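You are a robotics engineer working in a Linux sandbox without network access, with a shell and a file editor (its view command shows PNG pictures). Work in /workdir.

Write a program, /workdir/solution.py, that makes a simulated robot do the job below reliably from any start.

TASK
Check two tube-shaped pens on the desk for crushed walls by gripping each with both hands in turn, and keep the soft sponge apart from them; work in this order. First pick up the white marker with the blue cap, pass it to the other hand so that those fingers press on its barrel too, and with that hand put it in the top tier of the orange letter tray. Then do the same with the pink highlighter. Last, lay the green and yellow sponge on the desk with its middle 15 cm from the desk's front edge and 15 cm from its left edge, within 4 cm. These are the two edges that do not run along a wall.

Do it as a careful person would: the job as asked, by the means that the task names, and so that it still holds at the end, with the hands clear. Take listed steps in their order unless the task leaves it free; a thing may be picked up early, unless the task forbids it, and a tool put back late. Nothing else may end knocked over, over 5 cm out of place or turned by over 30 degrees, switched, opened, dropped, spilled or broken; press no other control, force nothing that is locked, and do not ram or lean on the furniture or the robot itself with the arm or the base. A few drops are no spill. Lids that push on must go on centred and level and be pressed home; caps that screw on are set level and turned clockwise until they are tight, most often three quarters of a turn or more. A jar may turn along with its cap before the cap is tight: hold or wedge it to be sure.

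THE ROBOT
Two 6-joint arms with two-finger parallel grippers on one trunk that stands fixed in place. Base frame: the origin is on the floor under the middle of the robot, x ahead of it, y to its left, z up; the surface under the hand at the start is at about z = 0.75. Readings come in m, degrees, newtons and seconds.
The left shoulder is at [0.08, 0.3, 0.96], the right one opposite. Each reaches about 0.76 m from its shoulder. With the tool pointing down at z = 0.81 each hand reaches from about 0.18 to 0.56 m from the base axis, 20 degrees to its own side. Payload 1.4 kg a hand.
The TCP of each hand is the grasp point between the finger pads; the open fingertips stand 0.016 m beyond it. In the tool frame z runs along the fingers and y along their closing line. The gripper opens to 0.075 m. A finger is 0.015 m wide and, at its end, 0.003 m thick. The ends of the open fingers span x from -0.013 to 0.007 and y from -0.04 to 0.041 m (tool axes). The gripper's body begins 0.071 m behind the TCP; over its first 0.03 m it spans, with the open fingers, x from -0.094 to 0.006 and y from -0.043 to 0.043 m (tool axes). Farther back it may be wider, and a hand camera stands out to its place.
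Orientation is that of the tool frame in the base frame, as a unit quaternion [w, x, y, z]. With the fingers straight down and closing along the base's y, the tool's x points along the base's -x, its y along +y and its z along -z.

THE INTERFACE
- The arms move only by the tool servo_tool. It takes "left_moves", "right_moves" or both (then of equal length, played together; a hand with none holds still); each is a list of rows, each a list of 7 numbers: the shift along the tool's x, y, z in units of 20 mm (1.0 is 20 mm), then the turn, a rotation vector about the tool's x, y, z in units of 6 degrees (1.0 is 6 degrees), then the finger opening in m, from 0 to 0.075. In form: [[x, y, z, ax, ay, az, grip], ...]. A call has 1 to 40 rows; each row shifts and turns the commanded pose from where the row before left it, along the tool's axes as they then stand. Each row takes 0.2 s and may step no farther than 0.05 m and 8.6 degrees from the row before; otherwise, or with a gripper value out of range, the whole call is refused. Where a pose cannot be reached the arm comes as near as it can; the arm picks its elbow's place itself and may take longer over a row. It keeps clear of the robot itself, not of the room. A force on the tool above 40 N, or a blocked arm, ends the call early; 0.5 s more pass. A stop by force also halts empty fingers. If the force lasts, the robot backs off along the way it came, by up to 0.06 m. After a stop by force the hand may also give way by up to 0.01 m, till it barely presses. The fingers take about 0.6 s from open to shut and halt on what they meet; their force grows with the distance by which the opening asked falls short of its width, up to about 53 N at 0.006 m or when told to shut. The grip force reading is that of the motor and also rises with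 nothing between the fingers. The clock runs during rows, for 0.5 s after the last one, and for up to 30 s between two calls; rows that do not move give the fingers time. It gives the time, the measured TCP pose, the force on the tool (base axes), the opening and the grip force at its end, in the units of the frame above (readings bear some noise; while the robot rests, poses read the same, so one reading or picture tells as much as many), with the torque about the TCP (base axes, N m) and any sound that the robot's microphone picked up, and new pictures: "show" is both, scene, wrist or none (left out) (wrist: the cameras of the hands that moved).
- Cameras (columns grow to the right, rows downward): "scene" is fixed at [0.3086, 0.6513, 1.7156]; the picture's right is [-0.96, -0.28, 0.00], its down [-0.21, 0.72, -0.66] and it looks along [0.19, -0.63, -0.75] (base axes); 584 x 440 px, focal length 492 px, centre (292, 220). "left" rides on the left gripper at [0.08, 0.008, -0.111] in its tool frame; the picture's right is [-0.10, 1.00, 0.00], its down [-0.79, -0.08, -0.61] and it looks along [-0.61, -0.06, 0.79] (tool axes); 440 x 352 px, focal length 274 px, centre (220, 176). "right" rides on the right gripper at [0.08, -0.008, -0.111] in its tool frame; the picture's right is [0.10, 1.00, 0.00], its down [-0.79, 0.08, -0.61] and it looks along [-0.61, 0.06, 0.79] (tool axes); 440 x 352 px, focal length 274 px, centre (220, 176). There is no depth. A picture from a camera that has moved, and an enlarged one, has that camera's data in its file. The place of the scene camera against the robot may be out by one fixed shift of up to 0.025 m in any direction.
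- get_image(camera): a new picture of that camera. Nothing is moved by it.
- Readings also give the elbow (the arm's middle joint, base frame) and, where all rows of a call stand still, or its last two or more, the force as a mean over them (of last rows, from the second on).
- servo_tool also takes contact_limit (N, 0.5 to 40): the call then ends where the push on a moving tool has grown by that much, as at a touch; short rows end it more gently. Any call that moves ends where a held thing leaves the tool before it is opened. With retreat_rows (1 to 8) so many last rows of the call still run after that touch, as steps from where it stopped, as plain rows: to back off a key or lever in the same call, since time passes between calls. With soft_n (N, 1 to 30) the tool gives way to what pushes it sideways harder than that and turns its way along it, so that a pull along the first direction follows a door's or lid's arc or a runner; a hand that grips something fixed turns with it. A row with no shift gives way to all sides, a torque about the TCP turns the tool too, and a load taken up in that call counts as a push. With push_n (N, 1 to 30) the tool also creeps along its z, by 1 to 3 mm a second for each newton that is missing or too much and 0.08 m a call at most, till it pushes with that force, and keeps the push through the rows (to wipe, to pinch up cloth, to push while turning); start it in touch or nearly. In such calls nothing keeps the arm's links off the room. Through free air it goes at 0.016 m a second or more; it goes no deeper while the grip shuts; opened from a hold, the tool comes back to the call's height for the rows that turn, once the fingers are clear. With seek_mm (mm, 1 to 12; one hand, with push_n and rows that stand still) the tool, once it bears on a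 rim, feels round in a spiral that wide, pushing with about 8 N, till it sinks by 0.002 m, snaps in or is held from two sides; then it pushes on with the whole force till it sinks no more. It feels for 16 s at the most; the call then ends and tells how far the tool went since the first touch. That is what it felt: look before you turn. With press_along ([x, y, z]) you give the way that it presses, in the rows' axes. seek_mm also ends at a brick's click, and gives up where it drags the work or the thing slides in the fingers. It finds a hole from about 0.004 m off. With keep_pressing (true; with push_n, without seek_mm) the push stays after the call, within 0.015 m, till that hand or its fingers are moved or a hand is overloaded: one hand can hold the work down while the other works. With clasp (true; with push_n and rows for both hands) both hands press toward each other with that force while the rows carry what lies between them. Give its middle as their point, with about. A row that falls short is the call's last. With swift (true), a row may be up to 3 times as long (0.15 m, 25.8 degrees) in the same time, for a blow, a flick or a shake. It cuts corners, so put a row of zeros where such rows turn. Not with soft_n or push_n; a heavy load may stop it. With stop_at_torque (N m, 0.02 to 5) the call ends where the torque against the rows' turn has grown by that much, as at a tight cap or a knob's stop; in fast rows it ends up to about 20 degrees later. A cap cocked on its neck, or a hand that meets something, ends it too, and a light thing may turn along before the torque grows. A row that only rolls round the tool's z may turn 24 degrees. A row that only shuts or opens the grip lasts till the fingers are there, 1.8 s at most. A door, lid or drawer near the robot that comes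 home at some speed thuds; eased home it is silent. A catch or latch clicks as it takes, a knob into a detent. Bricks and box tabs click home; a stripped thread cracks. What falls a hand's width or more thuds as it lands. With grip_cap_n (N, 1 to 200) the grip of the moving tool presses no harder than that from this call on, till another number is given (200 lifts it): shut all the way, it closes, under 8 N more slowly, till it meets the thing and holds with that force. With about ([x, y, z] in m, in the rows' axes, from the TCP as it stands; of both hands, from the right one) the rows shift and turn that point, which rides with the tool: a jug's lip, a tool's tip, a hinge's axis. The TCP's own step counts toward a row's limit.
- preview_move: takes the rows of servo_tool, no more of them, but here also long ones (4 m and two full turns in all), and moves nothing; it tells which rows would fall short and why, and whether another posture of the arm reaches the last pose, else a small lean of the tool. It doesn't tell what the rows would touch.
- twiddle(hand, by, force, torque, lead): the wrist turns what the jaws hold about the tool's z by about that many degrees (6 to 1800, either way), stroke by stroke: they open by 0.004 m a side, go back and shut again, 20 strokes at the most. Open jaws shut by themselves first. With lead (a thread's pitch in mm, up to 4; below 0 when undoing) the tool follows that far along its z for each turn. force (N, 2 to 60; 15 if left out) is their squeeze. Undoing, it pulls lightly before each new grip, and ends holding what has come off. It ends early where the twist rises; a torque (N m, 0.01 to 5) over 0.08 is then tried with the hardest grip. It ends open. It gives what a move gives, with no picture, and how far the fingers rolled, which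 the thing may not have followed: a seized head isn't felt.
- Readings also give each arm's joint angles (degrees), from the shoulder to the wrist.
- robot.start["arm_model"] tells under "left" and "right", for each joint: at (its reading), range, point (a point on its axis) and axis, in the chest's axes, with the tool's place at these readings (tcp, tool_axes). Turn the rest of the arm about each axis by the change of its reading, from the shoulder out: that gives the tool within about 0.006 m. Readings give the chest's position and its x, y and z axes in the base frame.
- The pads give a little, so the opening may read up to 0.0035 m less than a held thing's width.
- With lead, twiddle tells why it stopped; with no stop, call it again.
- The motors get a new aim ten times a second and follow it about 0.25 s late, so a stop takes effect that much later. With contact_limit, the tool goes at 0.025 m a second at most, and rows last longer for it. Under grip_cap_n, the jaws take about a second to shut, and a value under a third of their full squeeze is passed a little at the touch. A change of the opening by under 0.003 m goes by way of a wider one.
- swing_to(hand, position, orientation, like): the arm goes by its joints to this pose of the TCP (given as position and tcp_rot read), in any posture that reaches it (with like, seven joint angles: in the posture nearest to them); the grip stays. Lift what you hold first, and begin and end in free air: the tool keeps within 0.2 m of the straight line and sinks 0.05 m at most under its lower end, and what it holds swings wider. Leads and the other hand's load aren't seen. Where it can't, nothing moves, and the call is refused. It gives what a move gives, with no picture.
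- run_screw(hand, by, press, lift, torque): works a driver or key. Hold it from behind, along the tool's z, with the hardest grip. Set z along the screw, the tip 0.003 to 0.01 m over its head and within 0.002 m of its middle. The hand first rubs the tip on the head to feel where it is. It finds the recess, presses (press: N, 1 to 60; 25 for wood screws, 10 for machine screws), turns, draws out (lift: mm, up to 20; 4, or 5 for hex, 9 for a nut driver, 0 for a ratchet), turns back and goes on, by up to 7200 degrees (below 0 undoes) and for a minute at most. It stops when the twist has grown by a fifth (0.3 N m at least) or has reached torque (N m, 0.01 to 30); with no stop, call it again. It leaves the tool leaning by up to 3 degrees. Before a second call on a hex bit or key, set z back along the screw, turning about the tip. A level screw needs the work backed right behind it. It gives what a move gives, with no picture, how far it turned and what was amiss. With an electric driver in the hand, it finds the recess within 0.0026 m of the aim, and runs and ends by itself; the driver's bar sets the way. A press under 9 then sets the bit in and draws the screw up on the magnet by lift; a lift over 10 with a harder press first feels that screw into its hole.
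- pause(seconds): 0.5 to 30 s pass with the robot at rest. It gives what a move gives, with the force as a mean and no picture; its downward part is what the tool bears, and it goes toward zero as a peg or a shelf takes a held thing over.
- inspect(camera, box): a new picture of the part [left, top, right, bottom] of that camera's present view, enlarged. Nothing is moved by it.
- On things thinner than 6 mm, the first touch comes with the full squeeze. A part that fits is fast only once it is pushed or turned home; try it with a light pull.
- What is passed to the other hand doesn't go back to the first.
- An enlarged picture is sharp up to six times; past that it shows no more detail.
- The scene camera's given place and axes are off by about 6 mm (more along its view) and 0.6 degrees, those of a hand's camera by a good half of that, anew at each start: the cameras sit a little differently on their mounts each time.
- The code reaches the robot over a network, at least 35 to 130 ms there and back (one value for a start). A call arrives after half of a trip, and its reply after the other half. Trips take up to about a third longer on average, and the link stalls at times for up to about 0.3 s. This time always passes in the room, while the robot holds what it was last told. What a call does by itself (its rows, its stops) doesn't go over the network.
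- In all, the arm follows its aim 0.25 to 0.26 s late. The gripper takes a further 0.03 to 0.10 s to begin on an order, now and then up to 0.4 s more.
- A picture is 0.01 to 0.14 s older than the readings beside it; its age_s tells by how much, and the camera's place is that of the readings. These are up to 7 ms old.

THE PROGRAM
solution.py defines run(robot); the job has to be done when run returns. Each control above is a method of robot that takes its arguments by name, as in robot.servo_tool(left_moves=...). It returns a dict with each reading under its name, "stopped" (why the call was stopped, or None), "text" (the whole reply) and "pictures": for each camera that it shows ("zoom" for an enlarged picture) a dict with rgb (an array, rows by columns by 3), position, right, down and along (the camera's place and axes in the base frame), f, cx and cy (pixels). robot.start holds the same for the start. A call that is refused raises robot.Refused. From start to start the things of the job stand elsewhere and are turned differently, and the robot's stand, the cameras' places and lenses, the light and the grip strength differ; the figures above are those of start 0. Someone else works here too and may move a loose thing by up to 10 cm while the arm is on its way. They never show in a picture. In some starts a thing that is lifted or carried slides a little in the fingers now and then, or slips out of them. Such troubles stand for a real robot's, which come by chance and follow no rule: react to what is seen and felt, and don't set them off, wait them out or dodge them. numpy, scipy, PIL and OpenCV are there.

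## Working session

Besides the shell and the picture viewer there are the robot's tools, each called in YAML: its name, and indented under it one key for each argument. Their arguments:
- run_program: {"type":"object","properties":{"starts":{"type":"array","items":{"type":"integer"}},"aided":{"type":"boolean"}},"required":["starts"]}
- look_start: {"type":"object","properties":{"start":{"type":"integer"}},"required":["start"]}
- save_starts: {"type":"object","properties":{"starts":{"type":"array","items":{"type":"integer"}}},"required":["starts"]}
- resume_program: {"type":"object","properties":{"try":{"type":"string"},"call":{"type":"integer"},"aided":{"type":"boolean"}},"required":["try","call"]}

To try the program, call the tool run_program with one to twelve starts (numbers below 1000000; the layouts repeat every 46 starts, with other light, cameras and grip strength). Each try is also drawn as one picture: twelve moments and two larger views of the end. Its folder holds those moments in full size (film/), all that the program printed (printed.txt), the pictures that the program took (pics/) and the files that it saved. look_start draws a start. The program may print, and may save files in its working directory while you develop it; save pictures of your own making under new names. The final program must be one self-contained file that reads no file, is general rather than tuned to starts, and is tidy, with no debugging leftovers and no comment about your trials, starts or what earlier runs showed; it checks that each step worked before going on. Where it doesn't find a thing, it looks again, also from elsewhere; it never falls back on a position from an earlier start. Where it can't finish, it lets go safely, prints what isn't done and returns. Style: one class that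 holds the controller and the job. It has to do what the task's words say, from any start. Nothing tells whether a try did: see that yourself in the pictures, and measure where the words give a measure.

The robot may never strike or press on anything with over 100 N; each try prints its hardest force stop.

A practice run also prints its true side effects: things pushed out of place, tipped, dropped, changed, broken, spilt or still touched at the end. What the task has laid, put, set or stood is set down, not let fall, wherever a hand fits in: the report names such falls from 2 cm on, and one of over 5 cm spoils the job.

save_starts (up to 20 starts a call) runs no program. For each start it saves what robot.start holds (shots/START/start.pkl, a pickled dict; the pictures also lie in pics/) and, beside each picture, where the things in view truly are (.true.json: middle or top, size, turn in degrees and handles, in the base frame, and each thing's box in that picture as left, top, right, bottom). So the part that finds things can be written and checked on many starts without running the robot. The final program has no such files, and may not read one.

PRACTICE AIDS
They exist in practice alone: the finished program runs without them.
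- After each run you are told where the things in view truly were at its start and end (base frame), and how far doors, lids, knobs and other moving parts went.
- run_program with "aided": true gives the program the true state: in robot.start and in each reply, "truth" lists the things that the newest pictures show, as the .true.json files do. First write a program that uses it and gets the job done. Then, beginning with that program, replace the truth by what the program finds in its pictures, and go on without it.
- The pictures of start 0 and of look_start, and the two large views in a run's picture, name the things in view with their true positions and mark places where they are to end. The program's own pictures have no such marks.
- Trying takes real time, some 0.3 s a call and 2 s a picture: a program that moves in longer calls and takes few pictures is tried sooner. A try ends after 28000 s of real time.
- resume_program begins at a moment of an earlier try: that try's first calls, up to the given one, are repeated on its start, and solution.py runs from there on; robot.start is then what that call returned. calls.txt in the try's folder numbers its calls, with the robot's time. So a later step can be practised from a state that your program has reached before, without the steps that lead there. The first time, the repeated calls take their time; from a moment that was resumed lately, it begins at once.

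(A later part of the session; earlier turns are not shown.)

```bash
cd /workdir; ls; ls dev src; wc -l src/*.py solution.py; cat dev/build.sh
```

```text
dev
pics
runs
shots
solution.py
src
start0
v
dev:
base.py
build.sh
d_job_old.py
desks.json
draw.py
ed.py
geo.py
kin.py
lag.py
mont.py
obs.pkl
ortho.py
paths.pkl
plan.py
replay.py
src_before_cal
sum.py
t1.py
t10.py
t11.py
t12.py
t13.py
t14.py
t15.py
t16.py
t17.py
t18.py
t19.py
t2.py
t20.py
t21.py
t22.py
t23.py
t24.py
t25.py
t26.py
t27.py
t28.py
t29.py
t3.py
t30.py
t31.py
t4.py
t5.py
t6.py
t7.py
t8.py
t9.py
tab.py
tail.py
tr.py
txt.py
x1.py
x2.py
x3.py
x4.py
xbase.py

src:
a_head.py
b_robot.py
c_vision.py
d_job.py
   168 src/a_head.py
   186 src/b_robot.py
   279 src/c_vision.py
   673 src/d_job.py
  1326 solution.py
  2632 total
#!/bin/bash
cd /workdir
cat src/a_head.py src/b_robot.py src/c_vision.py src/d_job.py > solution.py
[ "$1" = final ] || cat dev/tail.py $2 >> solution.py
python -c "import ast;ast.parse(open('solution.py').read())"
```

```bash
cd /workdir; cat src/a_head.py src/b_robot.py
```

```text
"""Pass two pens from hand to hand into a letter tray's top tier, then lay a sponge aside.

Lengths are in metres and angles in degrees. A pose is a 4 x 4 matrix, in the base
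frame unless it is named otherwise; the geometry helpers also take stacks of poses.
"""
import re
from contextlib import suppress
from functools import cache
from types import SimpleNamespace

import cv2
import numpy as np
from numpy.linalg import inv, norm
from scipy.optimize import least_squares
from scipy.spatial import KDTree
from scipy.spatial.distance import cdist
from scipy.spatial.transform import Rotation


# ---------------------------------------------------------------- geometry

def shift(x=0.0, y=0.0, z=0.0):
    offset = np.stack(np.broadcast_arrays(x, y, z), -1)
    pose = np.tile(np.eye(4), offset.shape[:-1] + (1, 1))
    pose[..., :3, 3] = offset
    return pose


def turn(axis, angle):
    i, j = {"x": (1, 2), "y": (2, 0), "z": (0, 1)}[axis]
    angle = np.radians(angle)
    pose = np.tile(np.eye(4), np.shape(angle) + (1, 1))
    pose[..., i, i] = pose[..., j, j] = np.cos(angle)
    pose[..., j, i], pose[..., i, j] = np.sin(angle), -np.sin(angle)
    return pose


def from_vector(vector):
    """The pose given by a shift and a rotation vector."""
    pose = shift(*vector[:3])
    pose[:3, :3] = cv2.Rodrigues(np.radians(vector[3:]))[0]
    return pose


def to_vector(pose):
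    return np.r_[pose[:3, 3], Rotation.from_matrix(pose[:3, :3]).as_rotvec(degrees=True)]


def near(pose, other, distance, angle=360):
    miss = to_vector(inv(pose) @ other)
    return norm(miss[:3]) < distance and norm(miss[3:]) < angle


def between(poses, step):
    """Poses that lead straight from each of these to the next, a step or 8 degrees at a time."""
    path = []
    for start, end in zip(poses, poses[1:]):
        way = to_vector(inv(start) @ end)
        count = int(max(norm(way[:3]) / step, norm(way[3:]) / 8)) + 1
        path += [start @ from_vector(way * (k + 1) / count) for k in range(count)]
    return path


def origin(pose):
    return pose[..., :3, 3]


def heading(pose):
    return np.degrees(np.arctan2(pose[..., 1, 0], pose[..., 0, 0]))


def levelled(pose):
    return shift(*origin(pose)) @ turn("z", heading(pose))


def carry(pose, points):
    """Points given in a frame, expressed in that frame's parent."""
    return points @ np.swapaxes(pose[..., :3, :3], -1, -2) + pose[..., None, :3, 3]


def grid(*axes):
    """Every combination of the given values, one flat array for each axis."""
    return [a.ravel() for a in np.meshgrid(*axes, indexing="ij")]


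def ramp(value, zero, one):
    return np.clip((value - zero) / (one - zero), 0, 1)


def box_distance(points, half):
    beyond = np.abs(points) - half
    return norm(np.maximum(beyond, 0), axis=-1) + np.minimum(beyond.max(-1), 0)


def tube(*rings):
    """Corner points of a round body along x, from (x, radius) pairs."""
    around = np.linspace(0, 2 * np.pi, 24, endpoint=False)
    return np.array([[x, r * np.cos(a), r * np.sin(a)] for x, r in rings for a in around])


def slab(half_x, half_y, bottom, top, radius):
    """Corner points of a level block with rounded upright edges."""
    around = np.radians(np.arange(7.5, 360, 15))
    rim = np.c_[np.cos(around), np.sin(around)]
    rim = np.sign(rim) * [half_x - radius, half_y - radius] + radius * rim
    return np.array([[x, y, z] for x, y in rim for z in (bottom, top)])


# -------------------------------------------------------------- the things

DESK_Z = 0.75
SPONGE_FROM_EDGES = 0.15

# The tray's frame: the middle of the top tier's floor, x from the open front to the back.
TIER_HALF = np.array([0.178, 0.127])
TIER_WALL = 0.063
TIER_RAMP = 0.05
TIER_STEP = np.array([0.075, 0.0, 0.089])
TIER = np.array([[x, y, z] for y in (-TIER_HALF[1], TIER_HALF[1]) for x, z in (
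    (-TIER_HALF[0], -0.003), (-TIER_HALF[0], 0.005), (TIER_RAMP - TIER_HALF[0], TIER_WALL),
    (TIER_HALF[0], TIER_WALL), (TIER_HALF[0], -0.003))])

# Each thing is a set of convex, coloured parts and is told by its key colour. "rest" is the
# height of its frame over what it lies on. A pen's x runs from its tail to its cap, and
# "holds" are two places on its barrel that leave room for both hands.
THINGS = {
    "marker": SimpleNamespace(
        key="blue", rest=0.009, half=(0.0675, 0.009, 0.009), holds=(-0.041, 0.003), parts=[
            (tube((-0.0675, 0.0083), (-0.0585, 0.0083)), "blue"),
            (tube((-0.0585, 0.0086), (0.0222, 0.0086)), "white"),
            (tube((0.0222, 0.0088), (0.059, 0.0085), (0.065, 0.0065), (0.0675, 0.003)), "blue")]),
    "highlighter": SimpleNamespace(
        key="pink", rest=0.0083, half=(0.061, 0.0085, 0.0085), holds=(-0.038, 0.003), parts=[
            (tube((-0.061, 0.008), (-0.052, 0.008)), "white"),
            (tube((-0.052, 0.008), (0.017, 0.008)), "pink"),
            (tube((0.017, 0.0083), (0.0198, 0.0083)), "white"),
            (tube((0.0198, 0.0084), (0.057, 0.0084), (0.061, 0.006)), "pink")]),
    "sponge": SimpleNamespace(
        key="green", rest=0.016, half=(0.045, 0.03, 0.016), parts=[
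            (slab(0.045, 0.03, -0.016, 0.008, 0.008), "yellow"),
            (slab(0.045, 0.03, 0.008, 0.016, 0.008), "green")]),
    "tray": SimpleNamespace(
        key="orange", rest=0.184, parts=[(TIER - k * TIER_STEP, "orange") for k in range(3)]),
}
PENS = ("marker", "highlighter")


def boxes(name, pose):
    """A thing as boxes to keep clear of: (pose, half size, whether things are laid on it)."""
    if name == "desk":
        return [(pose @ shift(z=-1), (9, 9, 1), True)]
    if name != "tray":
        return [(pose, THINGS[name].half, False)]
    (x, y), z = TIER_HALF, TIER_WALL / 2
    slope = turn("y", -np.degrees(np.arctan2(TIER_WALL, TIER_RAMP)))
    parts = [(shift(z=-0.002), (x, y, 0.002), True), (shift(x, 0, z), (0.002, y, z), False)]
    for side in (0.002 - y, y - 0.002):
        parts += [(shift(TIER_RAMP / 2, side, z), (x - TIER_RAMP / 2, 0.003, z), False),
                  (shift(TIER_RAMP / 2 - x, side, z) @ slope, (0.04, 0.003, 0.004), False)]
    return [(pose @ shift(*-tier * TIER_STEP) @ part, half, bears)
            for tier in range(3) for part, half, bears in parts]


def filling(name):
    """Rows of x, y, z and radius of spheres that fill a pen or the sponge."""
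    x, y, radius = THINGS[name].half
    return np.array([[u, v, 0, radius] for u in np.linspace(radius - x, x - radius, 9)
                     for v in {radius - y, y - radius}])

# --------------------------------------------------------------- the robot

SIDE = {"left": 1, "right": -1}
OPEN = 0.075
ROW_UNITS = np.repeat([0.02, 6], 3)
DOWN = np.diag([-1.0, 1.0, -1.0, 1.0])
WRIST = np.array([-0.0436, 0.0, -0.1665])
UPPER_ARM, FOREARM, WRIST_LINK, SHOULDER_OFFSET = 0.264, 0.2523, 0.074, 0.02
# Joints: swing, shoulder, elbow, wrist pitch, wrist yaw, roll. A nearly straight arm sways,
# so the elbow is kept bent.
LEAST_BEND = 23
JOINT_LOW = np.array([-140, -85, 26, -74, -88, -118])
JOINT_HIGH = np.array([140, 118, 160, 101, 88, 118])
JOINT_LAG = np.array([0.2, 0.75, 0.42, 0.38, 0.28, 0.32])
JOINT_DOUBT = np.array([0.4, 1.5, 1.0, 4.0, 1.5, 2.0])
HOME = np.array([0.0, 26.5, 79.5, 73.7, 0.0, 0.0])
# A finger's sections: z, where it begins in x (it ends at FINGER_FRONT), its thickness.
FINGER = ((0.016, -0.005, 0.003), (0.006, -0.013, 0.005), (-0.006, -0.022, 0.008),
          (-0.018, -0.033, 0.013), (-0.031, -0.044, 0.02), (-0.042, -0.059, 0.027),
          (-0.05, -0.093, 0.027), (-0.062, -0.093, 0.027))
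FINGER_FRONT = 0.007
TRUNK = [(shift(0, 0, 0.79), (0.165, 0.44, 0.07), False),
         (shift(0, 0, 1.3), (0.05, 0.05, 0.45), False)]


def read_pose(reading, hand):
    w, x, y, z = reading[hand + "_tcp_rot"]
    pose = shift(*reading[hand + "_position"])
    pose[:3, :3] = Rotation.from_quat([x, y, z, w]).as_matrix()
    return pose


def make_arm(hand, zeros=(0,) * 6):
    """An arm whose joints stand off their readings by zeros; at home, its place reads true."""
    arm = SimpleNamespace(side=SIDE[hand], base=np.array([0.06, 0.3 * SIDE[hand], 0.96]), zeros=0)
    base = arm.base + origin(pose_for(arm, HOME)) - origin(pose_for(arm, HOME + zeros))
    return SimpleNamespace(side=arm.side, base=base, zeros=np.array(zeros))


def joints_for(arm, pose):
    """The joint readings that give a tool pose; out of reach, those that come nearest."""
    x, y, z = np.moveaxis(carry(pose, WRIST[None])[..., 0, :] - arm.base, -1, 0)
    swing = np.degrees(np.arctan2(y, x))
    local = turn("z", -swing) @ pose
    lean = np.pi - np.arctan2(local[..., 0, 2], -local[..., 2, 2])
    local = turn("y", -np.degrees(lean)) @ local
    yaw = np.arctan2(-local[..., 1, 2], local[..., 2, 2])
    roll = np.arctan2(-local[..., 0, 1], local[..., 0, 0])
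    out = np.hypot(x, y) - SHOULDER_OFFSET - WRIST_LINK * np.sin(lean)
    up = z - WRIST_LINK * np.cos(lean)
    stretch = (out ** 2 + up ** 2 - UPPER_ARM ** 2 - FOREARM ** 2) / (2 * UPPER_ARM * FOREARM)
    elbow = np.arccos(np.clip(stretch, -1, np.cos(np.radians(LEAST_BEND + arm.zeros[2]))))
    shoulder = np.arctan2(out, up) - np.arctan2(FOREARM * np.sin(elbow),
                                                UPPER_ARM + FOREARM * np.cos(elbow))
    angles = np.degrees([shoulder, elbow, lean - shoulder - elbow, yaw, roll])
    return np.stack([swing, *angles], -1) - arm.zeros


def link_poses(arm, joints):
    """The frames of upper arm, forearm, wrist link and tool."""
    q = np.moveaxis(np.add(joints, arm.zeros), -1, 0)
    upper = shift(*arm.base) @ turn("z", q[0]) @ shift(SHOULDER_OFFSET) @ turn("y", q[1])
    fore = upper @ shift(z=UPPER_ARM) @ turn("y", q[2])
    wrist = fore @ shift(z=FOREARM) @ turn("y", q[3])
    tool = wrist @ shift(z=WRIST_LINK) @ turn("x", q[4]) @ turn("z", q[5]) @ shift(*-WRIST)
    return upper, fore, wrist, tool


def pose_for(arm, joints):
    return link_poses(arm, joints)[-1]


def joint_room(arm, pose):
    """How many degrees the joint nearest to an end of its range has left."""
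    joints = joints_for(arm, pose)
    return np.minimum(joints - JOINT_LOW, JOINT_HIGH - joints).min(-1)


def hand_spheres(arm, width):
    """Rows of x, y, z and radius that cover fingers, gripper and camera, in the tool's frame."""
    rows = []
    for z, back, thick in FINGER:
        radius = min(thick / 2, 0.006)
        count = int((FINGER_FRONT - back) / 0.014) + 2
        for x in np.linspace(back + radius, FINGER_FRONT - radius, count):
            rows += [[x, side * (width / 2 + y), z - radius, radius]
                     for side in (-1, 1) for y in {radius, thick - radius}]
    rows += [[x, y, -0.073, 0.012] for x in np.linspace(-0.083, -0.005, 5)
             for y in np.linspace(-0.032, 0.032, 4)]
    rows += [[WRIST[0], 0, z, 0.031] for z in np.arange(-0.1, -0.19, -0.02)]
    rows += [[x, 0.008 * arm.side, -0.12, 0.008] for x in np.arange(-0.01, 0.075, 0.013)]
    return np.array(rows + [[0.088, 0.008 * arm.side, -0.12, 0.018]])


def arm_spheres(arm, pose, width):
    """Centres and radii of spheres that cover a whole arm with its tool at a pose."""
    upper, fore, wrist, _ = link_poses(arm, joints_for(arm, pose))
    groups = [
        (pose, hand_spheres(arm, width)),
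        (wrist, np.array([[0, 0, 0, 0.046], [-0.03, 0, 0.035, 0.036],
                          [-0.06, 0, WRIST_LINK, 0.042]])),
        (fore, np.array([[-0.015, 0, z, 0.045] for z in np.linspace(0.02, 0.21, 6)])),
        (upper, np.array([[0, 0, z, 0.04] for z in np.linspace(0, UPPER_ARM, 7)]))]
    return (np.concatenate([carry(frame, rows[:, :3]) for frame, rows in groups], -2),
            np.concatenate([rows[:, 3] for _, rows in groups]))


def own_clearance(arm, pose, width):
    """How near a hand comes to its own upper arm."""
    upper = link_poses(arm, joints_for(arm, pose))[0] @ shift(z=UPPER_ARM / 2)
    rows = hand_spheres(arm, width)
    from_axis = box_distance(carry(inv(upper) @ pose, rows[:, :3]), (0, 0, UPPER_ARM / 2))
    return (from_axis - rows[:, 3]).min(-1) - 0.045


def grasp(pitch, depth):
    """The tool's pose on a thing that lies along x, with the fingertips a depth under its axis.

    With a pitch, the fingers point ahead along x and the camera comes down behind them.
    """
    angle = np.radians(pitch)
    past = (depth - 0.009 * np.sin(angle)) / np.cos(angle)
    return turn("y", -pitch) @ DOWN @ shift(0.002, 0, past - FINGER[0][0])


def grasps(name, use):
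    """Grips on a lying thing, in its own frame: the tool's pose open and shut, and a cost.

    To "give" a pen, the hand leaves its tail free. To "put" it in the tray, the fingers point
    along it. To "move" a thing, any grip will do, even a skew one that shutting squares up.
    """
    thing = THINGS[name]
    skew = lean = 0.0
    if use == "give":
        flip, pitch = np.transpose([(0, 0), (0, 8), (0, 15), (180, 15), (180, 22), (180, 30),
                                    (180, 38), (180, 45)])
        along, cost = thing.holds[1], 3e-4 * np.abs(pitch - flip / 6)
    elif use == "put":
        flip, pitch = grid([0, 180], [40, 46])
        along, cost = np.where(flip, *thing.holds[::-1]), 5e-5 * flip - 3e-3 * pitch
    else:
        span, skew, lean = (0.045, 25, 12) if name in PENS else (0.015, 6, 6)
        along, flip, pitch, skew, lean = grid(np.linspace(-span, span, 5), [0, 180],
                                              range(0, 46, 9), [-skew, 0, skew], [-lean, 0, lean])
        cost = 0.01 * np.abs(along) / span + 2e-4 * pitch + 0.015 * (skew != 0) + 0.02 * (lean != 0)
    place, tool = shift(along) @ turn("z", flip), grasp(pitch, min(thing.rest - 0.001, 0.011))
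    return place @ turn("z", skew) @ turn("x", lean) @ tool, place @ tool, cost


def porch(pose, lift=0.042, back=0.035):
    """Where a tool comes down to a pose from: above it, and back along the fingers."""
    return shift(z=lift) @ pose @ shift(z=-back)


def parked(arm, swing):
    """The tool's pose with the arm folded up and swung out to its side."""
    return pose_for(arm, [swing * arm.side, -34, 100, 69, 0, 0])


def retreats(arm, pose):
    """A tool pose, and the reachable ones that lie back along the tool, inward and above it."""
    inward = np.r_[(arm.base - origin(pose))[:2], 0]
    back, nearer, up = grid([0, 0.06], [0, 0.08, 0.18], [0, 0.05, 0.1, 0.17, 0.25])
    poses = shift(*np.outer(inward / norm(inward), nearer)) @ porch(pose, up, back)
    return poses[(joint_room(arm, poses) > 0) | (back + nearer + up == 0)]


def fit_arms(sights, z):
    """Arms for which all lines of sight to one landmark meet at its height z.

    sights gives each hand's joint readings and, in the tool's frame, two points of each line.
    Returns the arms, the landmark's place and how far from it the worst line passes.
    """
    def solve(vector):
        arms = {hand: make_arm(hand, row * JOINT_DOUBT)
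                for hand, row in zip(sights, vector.reshape(-1, 6))}
        eyes, marks = np.stack([carry(pose_for(arms[hand], joints), line)
                                for hand in sights for joints, line in sights[hand]], 1)
        places = eyes + (marks - eyes) * (z - eyes[:, 2:]) / (marks - eyes)[:, 2:]
        return arms, places.mean(0), places - places.mean(0)

    best = least_squares(lambda vector: np.r_[solve(vector)[2].ravel() / 0.0015, vector],
                         np.zeros(6 * len(sights)))
    arms, place, misses = solve(best.x)
    return arms, place, norm(misses, axis=1).max()
```

```bash
cd /workdir; cat src/c_vision.py
```

```text
# ------------------------------------------------------------------ vision

NOTHING = SimpleNamespace(pose=None, score=0.0, shown=0.0)


def camera_pose(picture):
    pose = shift(*picture["position"])
    axes = np.c_[picture["right"], picture["down"], picture["along"]]
    pose[:3, :3] = Rotation.from_matrix(axes).as_matrix()
    return pose


def chroma(rgb):
    """Red and blue against green, as logarithms, and the brightness."""
    smooth = cv2.GaussianBlur(rgb.astype(np.float32), (0, 0), 0.8)
    log = np.log(smooth + 5)
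    return log[..., 0] - log[..., 1], log[..., 2] - log[..., 1], smooth.max(-1)


def colour_cast(rgb):
    """The chroma of what is grey in a picture."""
    red, blue, bright = chroma(rgb)
    cast = np.zeros(2)
    for spread in (0.2, 0.1):
        grey = (np.hypot(red - cast[0], blue - cast[1]) < spread) & (bright > 20)
        cast = np.array([np.median(red[grey]), np.median(blue[grey])])
    return cast


def make_view(picture, pose, cast):
    """A picture as maps of how much each pixel shows each colour, with its camera."""
    red, blue, bright = chroma(picture["rgb"])
    red, blue = red - np.float32(cast[0]), blue - np.float32(cast[1])
    grey = ramp(np.hypot(red, blue), 0.28, 0.14)
    lit = ramp(bright / np.percentile(bright, 80), 0.4, 0.6)
    warm = ramp(red, -0.05, 0.03)
    colours = {
        "blue": ramp(0.87 * blue - 0.5 * red, 0.2, 0.34) * ramp(red, 0.04, -0.04)
        * ramp(blue, 0.05, 0.15),
        "pink": ramp(red + 0.5 * blue, 0.17, 0.31) * ramp(blue, -0.25, -0.15)
        * ramp(blue - red, 0.1, 0.0),
        "green": ramp(-red, 0.08, 0.24) * ramp(-blue, 0.04, 0.14),
        "orange": np.maximum(ramp(-blue, 0.52, 0.66) * warm,
                             ramp(red, 0.22, 0.28) * ramp(-blue, 0.2, 0.3)),
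        "wood": ramp(-blue, 0.14, 0.26) * warm,
        "white": grey * lit,
    }
    # Where blue blurs into a warm ground it turns grey, which takes a pixel off its outline.
    cross = cv2.getStructuringElement(cv2.MORPH_CROSS, (3, 3))
    colours["blue"] = cv2.dilate(colours["blue"], cross)
    vivid = np.maximum.reduce([colours[thing.key] for thing in THINGS.values()]
                              + [ramp(-blue, 0.3, 0.38)])
    return SimpleNamespace(
        pose=pose, f=picture["f"], centre=np.array([picture["cx"], picture["cy"]]),
        size=np.array(bright.shape[::-1]), colours=colours, grey=grey, bright=bright,
        clear=np.maximum(lit, vivid))


def project(view, points):
    local = carry(inv(view.pose), np.atleast_2d(points))
    return local[..., :2] / np.maximum(local[..., 2:], 0.01) * view.f + view.centre


def sample(view, image, points):
    """The values of one of a view's maps at a table of points; 0 outside the picture."""
    pixels = project(view, points).astype(np.float32)
    return cv2.remap(image.astype(np.float32), pixels, None, cv2.INTER_LINEAR)


def on_level(view, pixels, z):
    """Where the rays through the pixels meet the level plane at height z."""
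    pixels = np.atleast_2d(pixels)
    rays = np.c_[(pixels - view.centre) / view.f, np.ones(len(pixels))] @ view.pose[:3, :3].T
    eye = origin(view.pose)
    return eye + rays * (z - eye[2]) / np.minimum(rays[:, 2:], -1e-3)


def outline_points(name):
    return np.vstack([points for points, _ in THINGS[name].parts])


def crop(view, name, pose, margin, most=200):
    """The part of a view round a thing, at most so many pixels wide; None if out of sight."""
    pixels = project(view, carry(pose, outline_points(name)))
    pad = margin * view.f / norm(origin(pose) - origin(view.pose)) + 3
    low = np.clip(pixels.min(0) - pad, 0, view.size).astype(int)
    high = np.clip(pixels.max(0) + pad, 0, view.size).astype(int)
    step = max(1, int(np.ceil((high - low).max() / most)))
    size = (high - low) // step
    if size.min() < 4:
        return None
    high = low + size * step

    def cut(image):
        part = image[low[1]:high[1], low[0]:high[0]].astype(np.float32)
        return cv2.resize(part, tuple(size), interpolation=cv2.INTER_AREA)

    return SimpleNamespace(
        pose=view.pose, f=view.f / step, centre=(view.centre - low) / step, size=size,
        key=cut(view.colours[THINGS[name].key]), white=cut(view.colours["white"]),
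        clear=cut(view.clear))


def render(view, name, pose, fine=3):
    """How a thing would cover a view: its key-coloured and its white parts."""
    thing = THINGS[name]
    eye = origin(inv(pose) @ view.pose)
    image = np.zeros((view.size[1] * fine, view.size[0] * fine, 2), np.uint8)
    for points, colour in sorted(
            thing.parts, key=lambda p: -norm(eye - np.clip(eye, p[0].min(0), p[0].max(0)))):
        pixels = np.clip(project(view, carry(pose, points)) * fine - 0.5, -30000, 30000)
        hull = cv2.convexHull(np.round(pixels * 16).astype(np.int32))
        ink = (255 * (colour == thing.key), 255 * (colour == "white"))
        cv2.fillConvexPoly(image, hull, ink, shift=4)
    image = cv2.resize(image, tuple(view.size), interpolation=cv2.INTER_AREA)
    return cv2.split(image.astype(np.float32) / 255)


def match(part, name, pose):
    """How well a pose explains a cropped view (0 to 1), and how much of the thing shows."""
    key, white = render(part, name, pose)
    agree = (np.minimum(key, part.key) * part.clear).sum()
    score = agree / ((np.maximum(key, part.key) * part.clear).sum() + 1)
    pale = (white * part.white * part.clear).sum()
    whiteness = (pale + 1) / ((white * part.clear).sum() + 1)
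    share = ramp(white.sum() / (key.sum() + 1), -0.2, 1.5)
    points = outline_points(name)
    pixels = project(part, carry(pose, np.linspace(points.min(0), points.max(0), 16)))
    framed = ((pixels > -3) & (pixels < part.size + 3)).all(1).mean()
    shown = framed * (agree + 0.5 * pale) / (key.sum() + 0.5 * white.sum() + 1)
    return SimpleNamespace(pose=pose, score=score * (1 - share * (1 - whiteness)), shown=shown)


def fit(view, name, pose, doubt, blurs=(0.008, 0.003, 0.001)):
    """Move a pose till the thing's model lies on its picture.

    doubt tells how far the pose may be off, along and about the thing's own axes.
    """
    doubt = np.array(doubt, float)
    free = np.flatnonzero(doubt)
    offset = np.zeros(6)
    reach = norm(outline_points(name), axis=1).max()
    for blur in blurs:
        part = crop(view, name, pose @ from_vector(offset), 3 * blur + 0.003,
                    220 if blur == blurs[-1] else 110)
        if part is None:
            return NOTHING
        pixel = norm(origin(pose) - origin(view.pose)) / part.f
        sigma = max(blur / pixel, 0.8)
        weight = np.sqrt(25 * sigma / np.sqrt(part.key.sum() + 25))
        probes = max(0.7, 0.3 * sigma) * pixel * np.repeat([1, np.degrees(1.5 / reach)], 3)

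        def residual(vector):
            key, white = render(part, name, pose @ from_vector(vector))
            wrong = np.dstack([key - part.key, 0.4 * white * (1 - part.white)])
            wrong = cv2.GaussianBlur(wrong * part.clear[..., None], (0, 0), sigma)
            return np.r_[weight * wrong.ravel(), vector[free] / doubt[free]]

        now = residual(offset)
        for _ in range(8):
            slopes = np.array([(residual(offset + probe) - residual(offset - probe)) / 2
                               for probe in np.diag(probes)[free]])
            steps = np.linalg.solve(slopes @ slopes.T, -slopes @ now)
            trials = [offset + gain * steps @ np.diag(probes)[free] for gain in (0.4, 1, 2)]
            results = [residual(trial) for trial in trials]
            best = int(np.argmin([norm(result) for result in results]))
            if norm(results[best]) >= norm(now):
                break
            offset, now = trials[best], results[best]
            if np.abs(steps).max() < 0.3:
                break
    return match(part, name, pose @ from_vector(offset))


def search(view, name, tray=None):
    """The best match for a thing lying on the desk or, if its pose is given, in the tray."""
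    thing = THINGS[name]
    mask = (view.colours[thing.key] > 0.5).astype(np.uint8)
    _, _, stats, middles = cv2.connectedComponentsWithStats(mask)
    anchors = [points.mean(0) for points, colour in thing.parts if colour == thing.key]
    reach = norm(outline_points(name), axis=1).max()
    blobs = []
    for area, pixel in zip(stats[1:, cv2.CC_STAT_AREA], middles[1:] + 0.5):
        if area >= 6:
            z = thing.rest + ground(view, pixel, thing.rest, tray)
            place = on_level(view, pixel, z)[0]
            size = np.sqrt(area) * norm(place - origin(view.pose)) / view.f
            if size > 0.1 * reach and place[0] > 0.05 and norm(place[:2]) < 1.2:
                blobs.append((size, pixel, z))
    guesses = []
    for _, pixel, z in sorted(blobs, key=lambda blob: -blob[0])[:5]:
        for anchor in np.unique([*anchors, np.mean(anchors, 0)], axis=0):
            place = on_level(view, pixel, z + anchor[2])[0]
            poses = shift(*place) @ turn("z", np.arange(0, 360, 12)) @ shift(*-anchor)
            part = crop(view, name, shift(*place), 1.8 * reach, 120)
            if part is not None:
                guesses += [match(part, name, pose) for pose in poses]
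    starts = []
    for guess in sorted(guesses, key=merit, reverse=True):
        if len(starts) < 6 and not any(near(guess.pose, s, 0.3 * reach, 30) for s in starts):
            starts.append(guess.pose)
    fits = [fit(view, name, start, (reach, reach, 0, 0, 0, 30), (0.07 * reach, 0.015 * reach))
            for start in starts]
    return max(fits, key=merit, default=NOTHING)


def ground(view, pixel, rest, tray):
    """The height of what a thing seen at a pixel lies on: a tier's floor or the desk."""
    for tier in range(0 if tray is None else 3):
        floor = tray @ shift(*-tier * TIER_STEP)
        place = carry(inv(floor), on_level(view, pixel, floor[2, 3] + rest))[0]
        if view.pose[2, 3] > floor[2, 3] + rest and (np.abs(place[:2]) < TIER_HALF).all():
            return floor[2, 3]
    return DESK_Z


def merit(found):
    return found.score * found.shown ** 0.3


def search_desk(views, middle, angles):
    """The desk's free corner, with x along its front edge and y along its left edge.

    It is the right angle, open away from the robot, that takes in all the wood seen round
    a point on the desk and as little else as may be. Near views count for more than far ones.
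    """
    cell, count = 0.005, 220
    x, y = (np.indices((count, count)) - count // 2) * cell
    points = np.dstack([middle[0] + x, middle[1] + y, np.full(x.shape, DESK_Z)])
    evidence = np.full((count, count), -0.01, np.float32)
    for view in views:
        covers = np.maximum.reduce([view.colours[thing.key] for thing in THINGS.values()])
        bare = view.clear * (1 - cv2.dilate(covers, np.ones((5, 5), np.uint8)))
        weights = norm(points - origin(view.pose), axis=2) ** -3 * (np.hypot(x, y) < 0.54)
        evidence += weights * sample(view, (1.3 * view.colours["wood"] - 0.3) * bare, points)
    corners = []
    for angle in angles:
        spin = cv2.getRotationMatrix2D((count // 2, count // 2), -angle, 1)
        sums = cv2.warpAffine(evidence, spin, (count, count))[::-1, ::-1].cumsum(0).cumsum(1)
        at = count - 1 - count // 2 - np.array(np.unravel_index(sums.argmax(), sums.shape))
        corner = shift(middle[0], middle[1], DESK_Z) @ turn("z", angle) @ shift(*at * cell)
        corners.append((sums.max(), corner))
    return max(corners, key=lambda corner: corner[0])[1]


def true_mount(view):
    """A hand camera's pose on its tool, corrected by where it shows the open fingertips.

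    The view's pose is the given mount. Returns None where the tips don't stand out.
    """
    tips = np.array([[0.0064, -0.039, 0.014], [0.0064, 0.039, 0.014]])
    half = int(0.075 * view.f)
    rows = []
    for left, top in project(view, tips).astype(int) - half:
        window = view.bright[top:top + 2 * half, left:left + 2 * half]
        dark = window < (np.percentile(window[-3:], 15) + np.median(window[:half])) / 2
        dark = cv2.morphologyEx(dark.astype(np.uint8), cv2.MORPH_OPEN, np.ones((3, 3), np.uint8))
        _, labels = cv2.connectedComponents(dark)
        ys, xs = np.nonzero(labels == np.bincount(labels[-1], minlength=2)[1:].argmax() + 1)
        if not len(ys) or ys.min() == 0:
            return None
        pixel = [left + xs[ys < ys.min() + 0.011 * view.f].mean() + 0.5, top + ys.min()]
        rows.append(np.c_[np.eye(2), (view.centre - pixel) / view.f])
    misses = np.concatenate([row @ tip for row, tip in zip(rows, carry(inv(view.pose), tips))])
    offset = np.linalg.lstsq(np.vstack(rows), misses, rcond=None)[0]
    if norm(np.vstack(rows) @ offset - misses) > 0.0012 or norm(offset) > 0.016:
        return None
    return view.pose @ shift(*offset)


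def hide(view, centres, radii):
    """Mark the grey pixels within these spheres as telling nothing of what lies behind."""
    mask = np.zeros(view.clear.shape, np.uint8)
    depths = carry(inv(view.pose), centres)[:, 2]
    for (x, y), depth, radius in zip(project(view, centres), depths, radii):
        if depth > radius:
            cv2.circle(mask, (int(x), int(y)), int(radius * view.f / depth), 1, -1)
    view.clear = view.clear * (1 - mask * view.grey)
```

```bash
cd /workdir; sed -n 1,340p src/d_job.py
```

```text
# ------------------------------------------------------------------ the job

ROUNDS = 10
SURE = 0.5
SPONGE_TOLERANCE = 0.022
PEN_OPENING, TAKE_OPENING, RELEASE_OPENING = 0.04, 0.05, 0.034
FULL_SQUEEZE, SPONGE_SQUEEZE = 200, 5
SPONGE_GOAL = shift(SPONGE_FROM_EDGES, SPONGE_FROM_EDGES, THINGS["sponge"].rest)
LANDMARK = shift(z=0.014)
# Points at the desk's height, and what the pictures have shown there: nothing yet is 0.
GROUND = np.moveaxis(np.mgrid[0.1:0.8:0.01, -0.7:0.7:0.01, DESK_Z:1][..., 0], 0, -1)
WOOD, CLUTTER = 1, 2
TAKE = grasp(66, 0.015)
# The taking hand on its way to a pen's tail: looking from above, behind the tail, on it.
TAKE_STAGES = np.array([shift(-0.03, 0, 0.06) @ grasp(30, 0.015), shift(-0.05) @ TAKE, TAKE])


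class PenCheck:
    """The controller and the job.

    A step looks at how things stand, returns True if its work is done, and else does what is
    next. What goes wrong raises RuntimeError. So a step is repeated till it has checked itself.
    """

    def __init__(self, robot):
        self.robot = robot
        self.reading = robot.start
        self.given = {hand: make_arm(hand) for hand in SIDE}
        self.arm = self.given
        self.aim = {hand: self.joints(hand) for hand in SIDE}
        self.adrift = set()
        self.opening = dict.fromkeys(SIDE, OPEN)
        pictures = robot.start["pictures"]
        self.cast = {hand: colour_cast(pictures[hand]["rgb"][-28:, 150:300]) for hand in SIDE}
        self.cast["scene"] = colour_cast(pictures["scene"]["rgb"])
        self.mount = {hand: inv(self.pose(hand)) @ camera_pose(pictures[hand]) for hand in SIDE}
        self.unchecked = set(SIDE)
        self.ground = np.zeros(GROUND.shape[:2])
        for hand in SIDE:
            self.check_mount(hand, pictures[hand])
            self.chart(make_view(pictures[hand], self.pose(hand) @ self.mount[hand],
                                 self.cast[hand]))
        self.scene = make_view(pictures["scene"], camera_pose(pictures["scene"]),
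                               self.cast["scene"])
        self.where = {"desk": shift(z=DESK_Z)}
        self.giver, self.taker = "right", "left"
        self.load = None
        self.passed, self.laid = set(), set()
        self.troubles = self.misses = 0

    def run(self):
        steps = [("finding the tray", self.survey), ("calibrating the arms", self.calibrate)]
        steps += [(f"passing the {pen} into the top tier", self.check_pen, pen) for pen in PENS]
        steps += [("finding the desk's edges", self.measure_desk),
                  ("laying the sponge at its place", self.lay_sponge)]
        while steps and self.persist(*steps[0]):
            steps.pop(0)
        self.persist("letting go", self.let_go)
        print("Not done: " + "; ".join(step[0] for step in steps) if steps else "All done.")

    def persist(self, title, step, *arguments):
        """Repeat a step till it finds its work done, and tell whether it came to that."""
        self.troubles = self.misses = 0
        for _ in range(ROUNDS):
            try:
                self.regroup()
                if step(*arguments):
                    return True
            except (RuntimeError, self.robot.Refused) as trouble:
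                print(f"Trouble in {title}: {trouble}")
                self.troubles += 1
                if self.load:
                    self.load.troubles += 1
        return False

    def regroup(self):
        """See whether the load is still held, and take the free hands out of the way."""
        if self.load and not self.holds(self.load.hand, self.load.name):
            self.load = None
        for hand in self.free_hands():
            if self.opening[hand] == 0:
                self.grip(hand, min(self.width(hand) + 0.02, OPEN))
            self.rise(hand, DESK_Z + 0.07)
            self.stand_aside(hand)

    # Steps

    def survey(self):
        self.find("tray")
        if self.where["tray"][1, 3] < 0:
            self.giver, self.taker = "left", "right"
        view = self.view("scene")
        self.chart(view)
        self.place_desk([view])
        for name in (*PENS, "sponge"):
            self.note(name, search(view, name, self.where["tray"]))
        return True

    def calibrate(self):
        """Correct the joints' readings and the scene camera's place by views of the sponge."""
        self.find("sponge")
        before = self.where["sponge"]
        sights = {hand: self.sights(hand) for hand in (self.giver, self.taker)}
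        arms, place, miss = fit_arms(sights, DESK_Z + THINGS["sponge"].rest + LANDMARK[2, 3])
        seen = self.spot("sponge", "scene")
        if miss > 0.005 + 0.001 * self.troubles or not near(before, self.where["sponge"], 0.008):
            raise RuntimeError("the views of the sponge don't agree")
        self.arm = arms
        if seen:
            self.scene.pose = shift(*(place - origin(before))[:2]) @ self.scene.pose
        return self.survey()

    def check_pen(self, pen):
        giver, taker = self.giver, self.taker
        choices = ([(taker, "put"), (taker, "move")] if pen in self.passed
                   else [(giver, "give"), (giver, "move"), (taker, "move")])
        if self.load is None:
            self.find(pen)
            on_top = self.where[pen][2, 3] > self.where["tray"][2, 3]
            if on_top and pen in self.passed and (pen in self.laid or self.misses > 1):
                return True
            self.fetch(pen, choices)
        if self.load.use == "move" or self.load.troubles > 1:
            self.lay_within_reach(*choices[0])
            return False
        if self.load.use == "give":
            self.hand_over(pen)
        self.put_in_tray(pen)
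        return False

    def measure_desk(self):
        desk = self.where["desk"]
        views = [self.view("scene")]
        for point in carry(desk, np.array([[0.22, 0.01, 0.085], [0.01, 0.22, 0.085]])):
            hand = self.hover(point)
            if hand:
                views.append(self.view(hand))
        self.place_desk(views)
        return near(desk @ SPONGE_GOAL, self.where["desk"] @ SPONGE_GOAL, 0.04, 8)

    def lay_sponge(self):
        goal = self.where["desk"] @ SPONGE_GOAL
        hands = sorted(SIDE, key=lambda hand: norm(origin(goal) - self.arm[hand].base))
        if self.load is None:
            self.find("sponge")
            if "sponge" in self.laid and near(self.where["sponge"], goal, SPONGE_TOLERANCE):
                return True
            self.fetch("sponge", [(hand, "move") for hand in hands])
        hand = self.load.hand
        if self.load.troubles > 1:
            self.lay_within_reach(hands[0], "move")
        else:
            self.set_down("desk", SPONGE_GOAL @ turn("z", np.arange(0, 360, 10)), 0.0)
        return self.spot("sponge", hand) and near(self.where["sponge"], goal, SPONGE_TOLERANCE)

    def let_go(self):
        if self.load is None:
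            return True
        self.lay_within_reach(self.load.hand, "move")
        return False

    # Handling

    def fetch(self, name, choices):
        """Pick a thing up by the first pair of a hand and a use that has a grip on it.

        After every two misses in a row, the next pair gets the first turn.
        """
        first = self.misses // 2 % len(choices)
        self.misses += 1
        for hand, use in choices[first:] + choices[:first]:
            if self.rate_grips(name, hand, use).max() > -np.inf:
                self.pick(name, hand, use)
                self.misses = 0
                return
        raise RuntimeError(f"the {name} is out of reach")

    def pick(self, name, hand, use):
        """Come down on a thing in stages, looking at each; grip it and lift it."""
        opened, shut, _ = grasps(name, use)
        heights = [0.03, -0.004] if name in PENS else [0.042, 0.033, 0.019, -0.004]
        width = PEN_OPENING if name in PENS else OPEN
        leeway = 0.4 * (width / 2 - THINGS[name].half[1])
        chosen, stage = None, 0
        for _ in range(16):
            chosen = self.choose(self.rate_grips(name, hand, use), chosen, f"grip the {name}")
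            tool = self.where[name] @ opened[chosen]
            goals = [porch(tool), *shift(z=heights) @ tool]
            aside = abs(origin(inv(goals[stage]) @ self.pose(hand))[1])
            if not near(self.pose(hand), goals[stage], 0.02 if stage else 0.04, 15):
                stage = 0
            elif aside < leeway or not stage or heights[stage - 1] < 0.02:
                stage += 1
            if stage == len(goals):
                break
            if stage == 0:
                self.rise(hand, goals[0][2, 3] - 0.025)
                self.opening[hand] = OPEN
                self.travel(hand, goals[0])
            else:
                self.opening[hand] = width
                self.settle(hand, goals[stage], step=0.012 if stage == 1 else 0.004)
            if stage == 0 or self.overlooks(hand, self.where[name]):
                view = self.view(hand)
                found = fit(view, name, self.where[name], (0.02, 0.02, 0, 0, 0, 15))
                if merit(found) < 0.7 or stage == 0:
                    found = max(found, search(view, name, self.where["tray"]), key=merit)
                if not self.note(name, found):
                    raise RuntimeError(f"the {name} isn't under the hand")
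        else:
            raise RuntimeError(f"the hand didn't get down on the {name}")
        del self.where[name]
        self.laid.discard(name)
        self.take(name, hand, use, shut[chosen])
        self.rise(hand, self.pose(hand)[2, 3] + 0.05)
        self.check_load()

    def take(self, name, hand, use, grip):
        """Shut a hand on a thing, which makes it the load."""
        self.grip(hand, 0.0, grip_cap_n=FULL_SQUEEZE if name in PENS else SPONGE_SQUEEZE)
        if not self.holds(hand, name):
            raise RuntimeError(f"the {hand} hand missed the {name}")
        self.load = SimpleNamespace(name=name, hand=hand, use=use, pose=inv(grip), troubles=0)

    def hand_over(self, pen):
        giver, taker = self.giver, self.taker
        for _ in range(3):
            planned = self.load.pose
            give, hold = self.plan_handover(pen)
            self.travel(giver, give)
            self.check_load()
            if near(planned, self.load.pose, 0.005, 8):
                break
        seen = self.pose(giver) @ self.load.pose
        self.opening[taker] = OPEN
        self.travel(taker, seen @ hold @ TAKE_STAGES[0])
        found = fit(self.view(taker), pen, seen, (0.008, 0.008, 0.004, 0, 3, 3))
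        if merit(found) > SURE:
            seen = found.pose
        self.opening[taker] = TAKE_OPENING
        for stage in TAKE_STAGES[1:]:
            self.settle(taker, seen @ hold @ stage, tries=2)
        self.take(pen, taker, "put", shift(hold[0, 3]) @ TAKE)
        self.passed.add(pen)
        self.grip(giver, PEN_OPENING)
        self.settle(giver, self.pose(giver) @ shift(z=-0.06))
        self.stand_aside(giver)
        self.check_load()

    def put_in_tray(self, pen):
        """Lay a pen well behind the top tier's front edge, each pen in a lane of its own."""
        u, v, yaw, roll = grid(np.arange(-0.13, -0.04, 0.01), np.arange(-0.06, 0.061, 0.015),
                               np.arange(-90, 31, 10), np.arange(-30, 31, 15))
        grip = origin(inv(self.load.pose))[0]
        outward = 0 if self.load.pose[2, 0] > 0 else 180
        places = shift(u, v) @ turn("z", yaw + outward) @ turn("x", roll) @ shift(-grip)
        front = carry(places, filling(pen)[:, :3])[..., 0].min(1) + TIER_HALF[0]
        lane = 0.03 * SIDE[self.taker] * (1 if pen == PENS[1] else -1)
        costs = (2e-4 * np.abs(roll) + 1e-4 * np.abs(yaw) + 0.3 * np.abs(v - lane)
                 - 0.5 * np.minimum(front, 0.05))
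        self.check_tray()
        self.set_down("tray", places, costs)

    def lay_within_reach(self, hand, use):
        """Set the load down on bare desk, where a hand can pick it up afresh for a use."""
        name = self.load.name
        x, y, yaw = grid(*[np.arange(0.07, 0.5, 0.04)] * 2, np.arange(0, 360, 20))
        places = shift(x, y, THINGS[name].rest) @ turn("z", yaw)
        poses = self.where["desk"] @ places
        grips, _, costs = grasps(name, use)
        room = joint_room(self.arm[hand], poses[:, None] @ grips[np.argsort(costs)[:20]]).max(1)
        bare = KDTree(GROUND[self.ground != WOOD]).query(origin(poses))[0]
        pitch = np.degrees(np.arcsin(self.load.pose[2, 0]))
        self.set_down("desk", places @ turn("y", pitch - np.clip(pitch, -42, 42)),
                      -np.minimum(bare, 0.09) - 0.003 * np.minimum(room, 18))

    def set_down(self, support, places, costs):
        """Lay the load at the best of some places, given in the frame of the desk or the tray."""
        hand, name = self.load.hand, self.load.name
        width = RELEASE_OPENING if name in PENS else OPEN
        lift, back = (0.07, 0.05) if support == "tray" else (0.05, 0.0)
        chosen = None
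        for _ in range(4):
            tools = self.where[support] @ places @ inv(self.load.pose)
            tools = shift(z=self.where[support][2, 3] - self.lowest(hand, tools, width)) @ tools
            porches = porch(tools, lift, back)
            arrived = chosen is not None
            scores = self.rate(hand, tools, porches, width) - costs
            chosen = self.choose(scores, chosen, f"set the {name} down")
            if arrived and near(self.pose(hand), porches[chosen], 0.025, 10):
                break
            self.travel(hand, porches[chosen])
            self.check_load()
            if support == "tray":
                self.check_tray()
        self.settle(hand, shift(z=0.03) @ tools[chosen], step=0.008)
        self.touch_down(hand, tools[chosen])
        self.where[name] = levelled(self.pose(hand) @ self.load.pose)
        self.laid.add(name)
        self.load = None
        self.grip(hand, width)
        self.rise(hand, self.pose(hand)[2, 3] + 0.02)
        self.settle(hand, porches[chosen])

    # Seeing

    def check_mount(self, hand, picture):
        if hand in self.unchecked and self.width(hand) > OPEN - 0.0005:
            mount = true_mount(make_view(picture, self.mount[hand], self.cast[hand]))
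            if mount is not None:
                self.mount[hand] = mount
                self.unchecked.remove(hand)

    def view(self, camera, name=None, pose=None):
        """A new view; given a thing and its pose, the scene's is enlarged round it."""
        if name is None:
            picture = self.robot.get_image(camera=camera)["pictures"][camera]
        else:
            pixels = project(self.scene, carry(pose, outline_points(name)))
            box = np.r_[np.clip(pixels.min(0) - 40, 0, self.scene.size - 40),
                        np.clip(pixels.max(0) + 40, 40, self.scene.size)].astype(int).tolist()
            picture = self.robot.inspect(camera=camera, box=box)["pictures"]["zoom"]
        if camera in SIDE:
            self.check_mount(camera, picture)
            return make_view(picture, self.pose(camera) @ self.mount[camera], self.cast[camera])
        view = make_view(picture, self.scene.pose, self.cast[camera])
        for hand in SIDE:
            centres, radii = arm_spheres(self.arm[hand], self.pose(hand), self.width(hand))
            hide(view, centres[radii > 0.03], radii[radii > 0.03] + 0.02)
        return view

    def chart(self, view):
        """Keep what a view shows of where the desk is bare."""
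        wood = view.colours["wood"] - view.colours["orange"]
        seen = np.where(sample(view, (1 - wood) * view.clear, GROUND) > 0.7, CLUTTER,
                        WOOD * (sample(view, wood, GROUND) > 0.5))
        eye = origin(view.pose)
        steep = eye[2] - DESK_Z > 0.45 * norm(GROUND - eye, axis=2)
```

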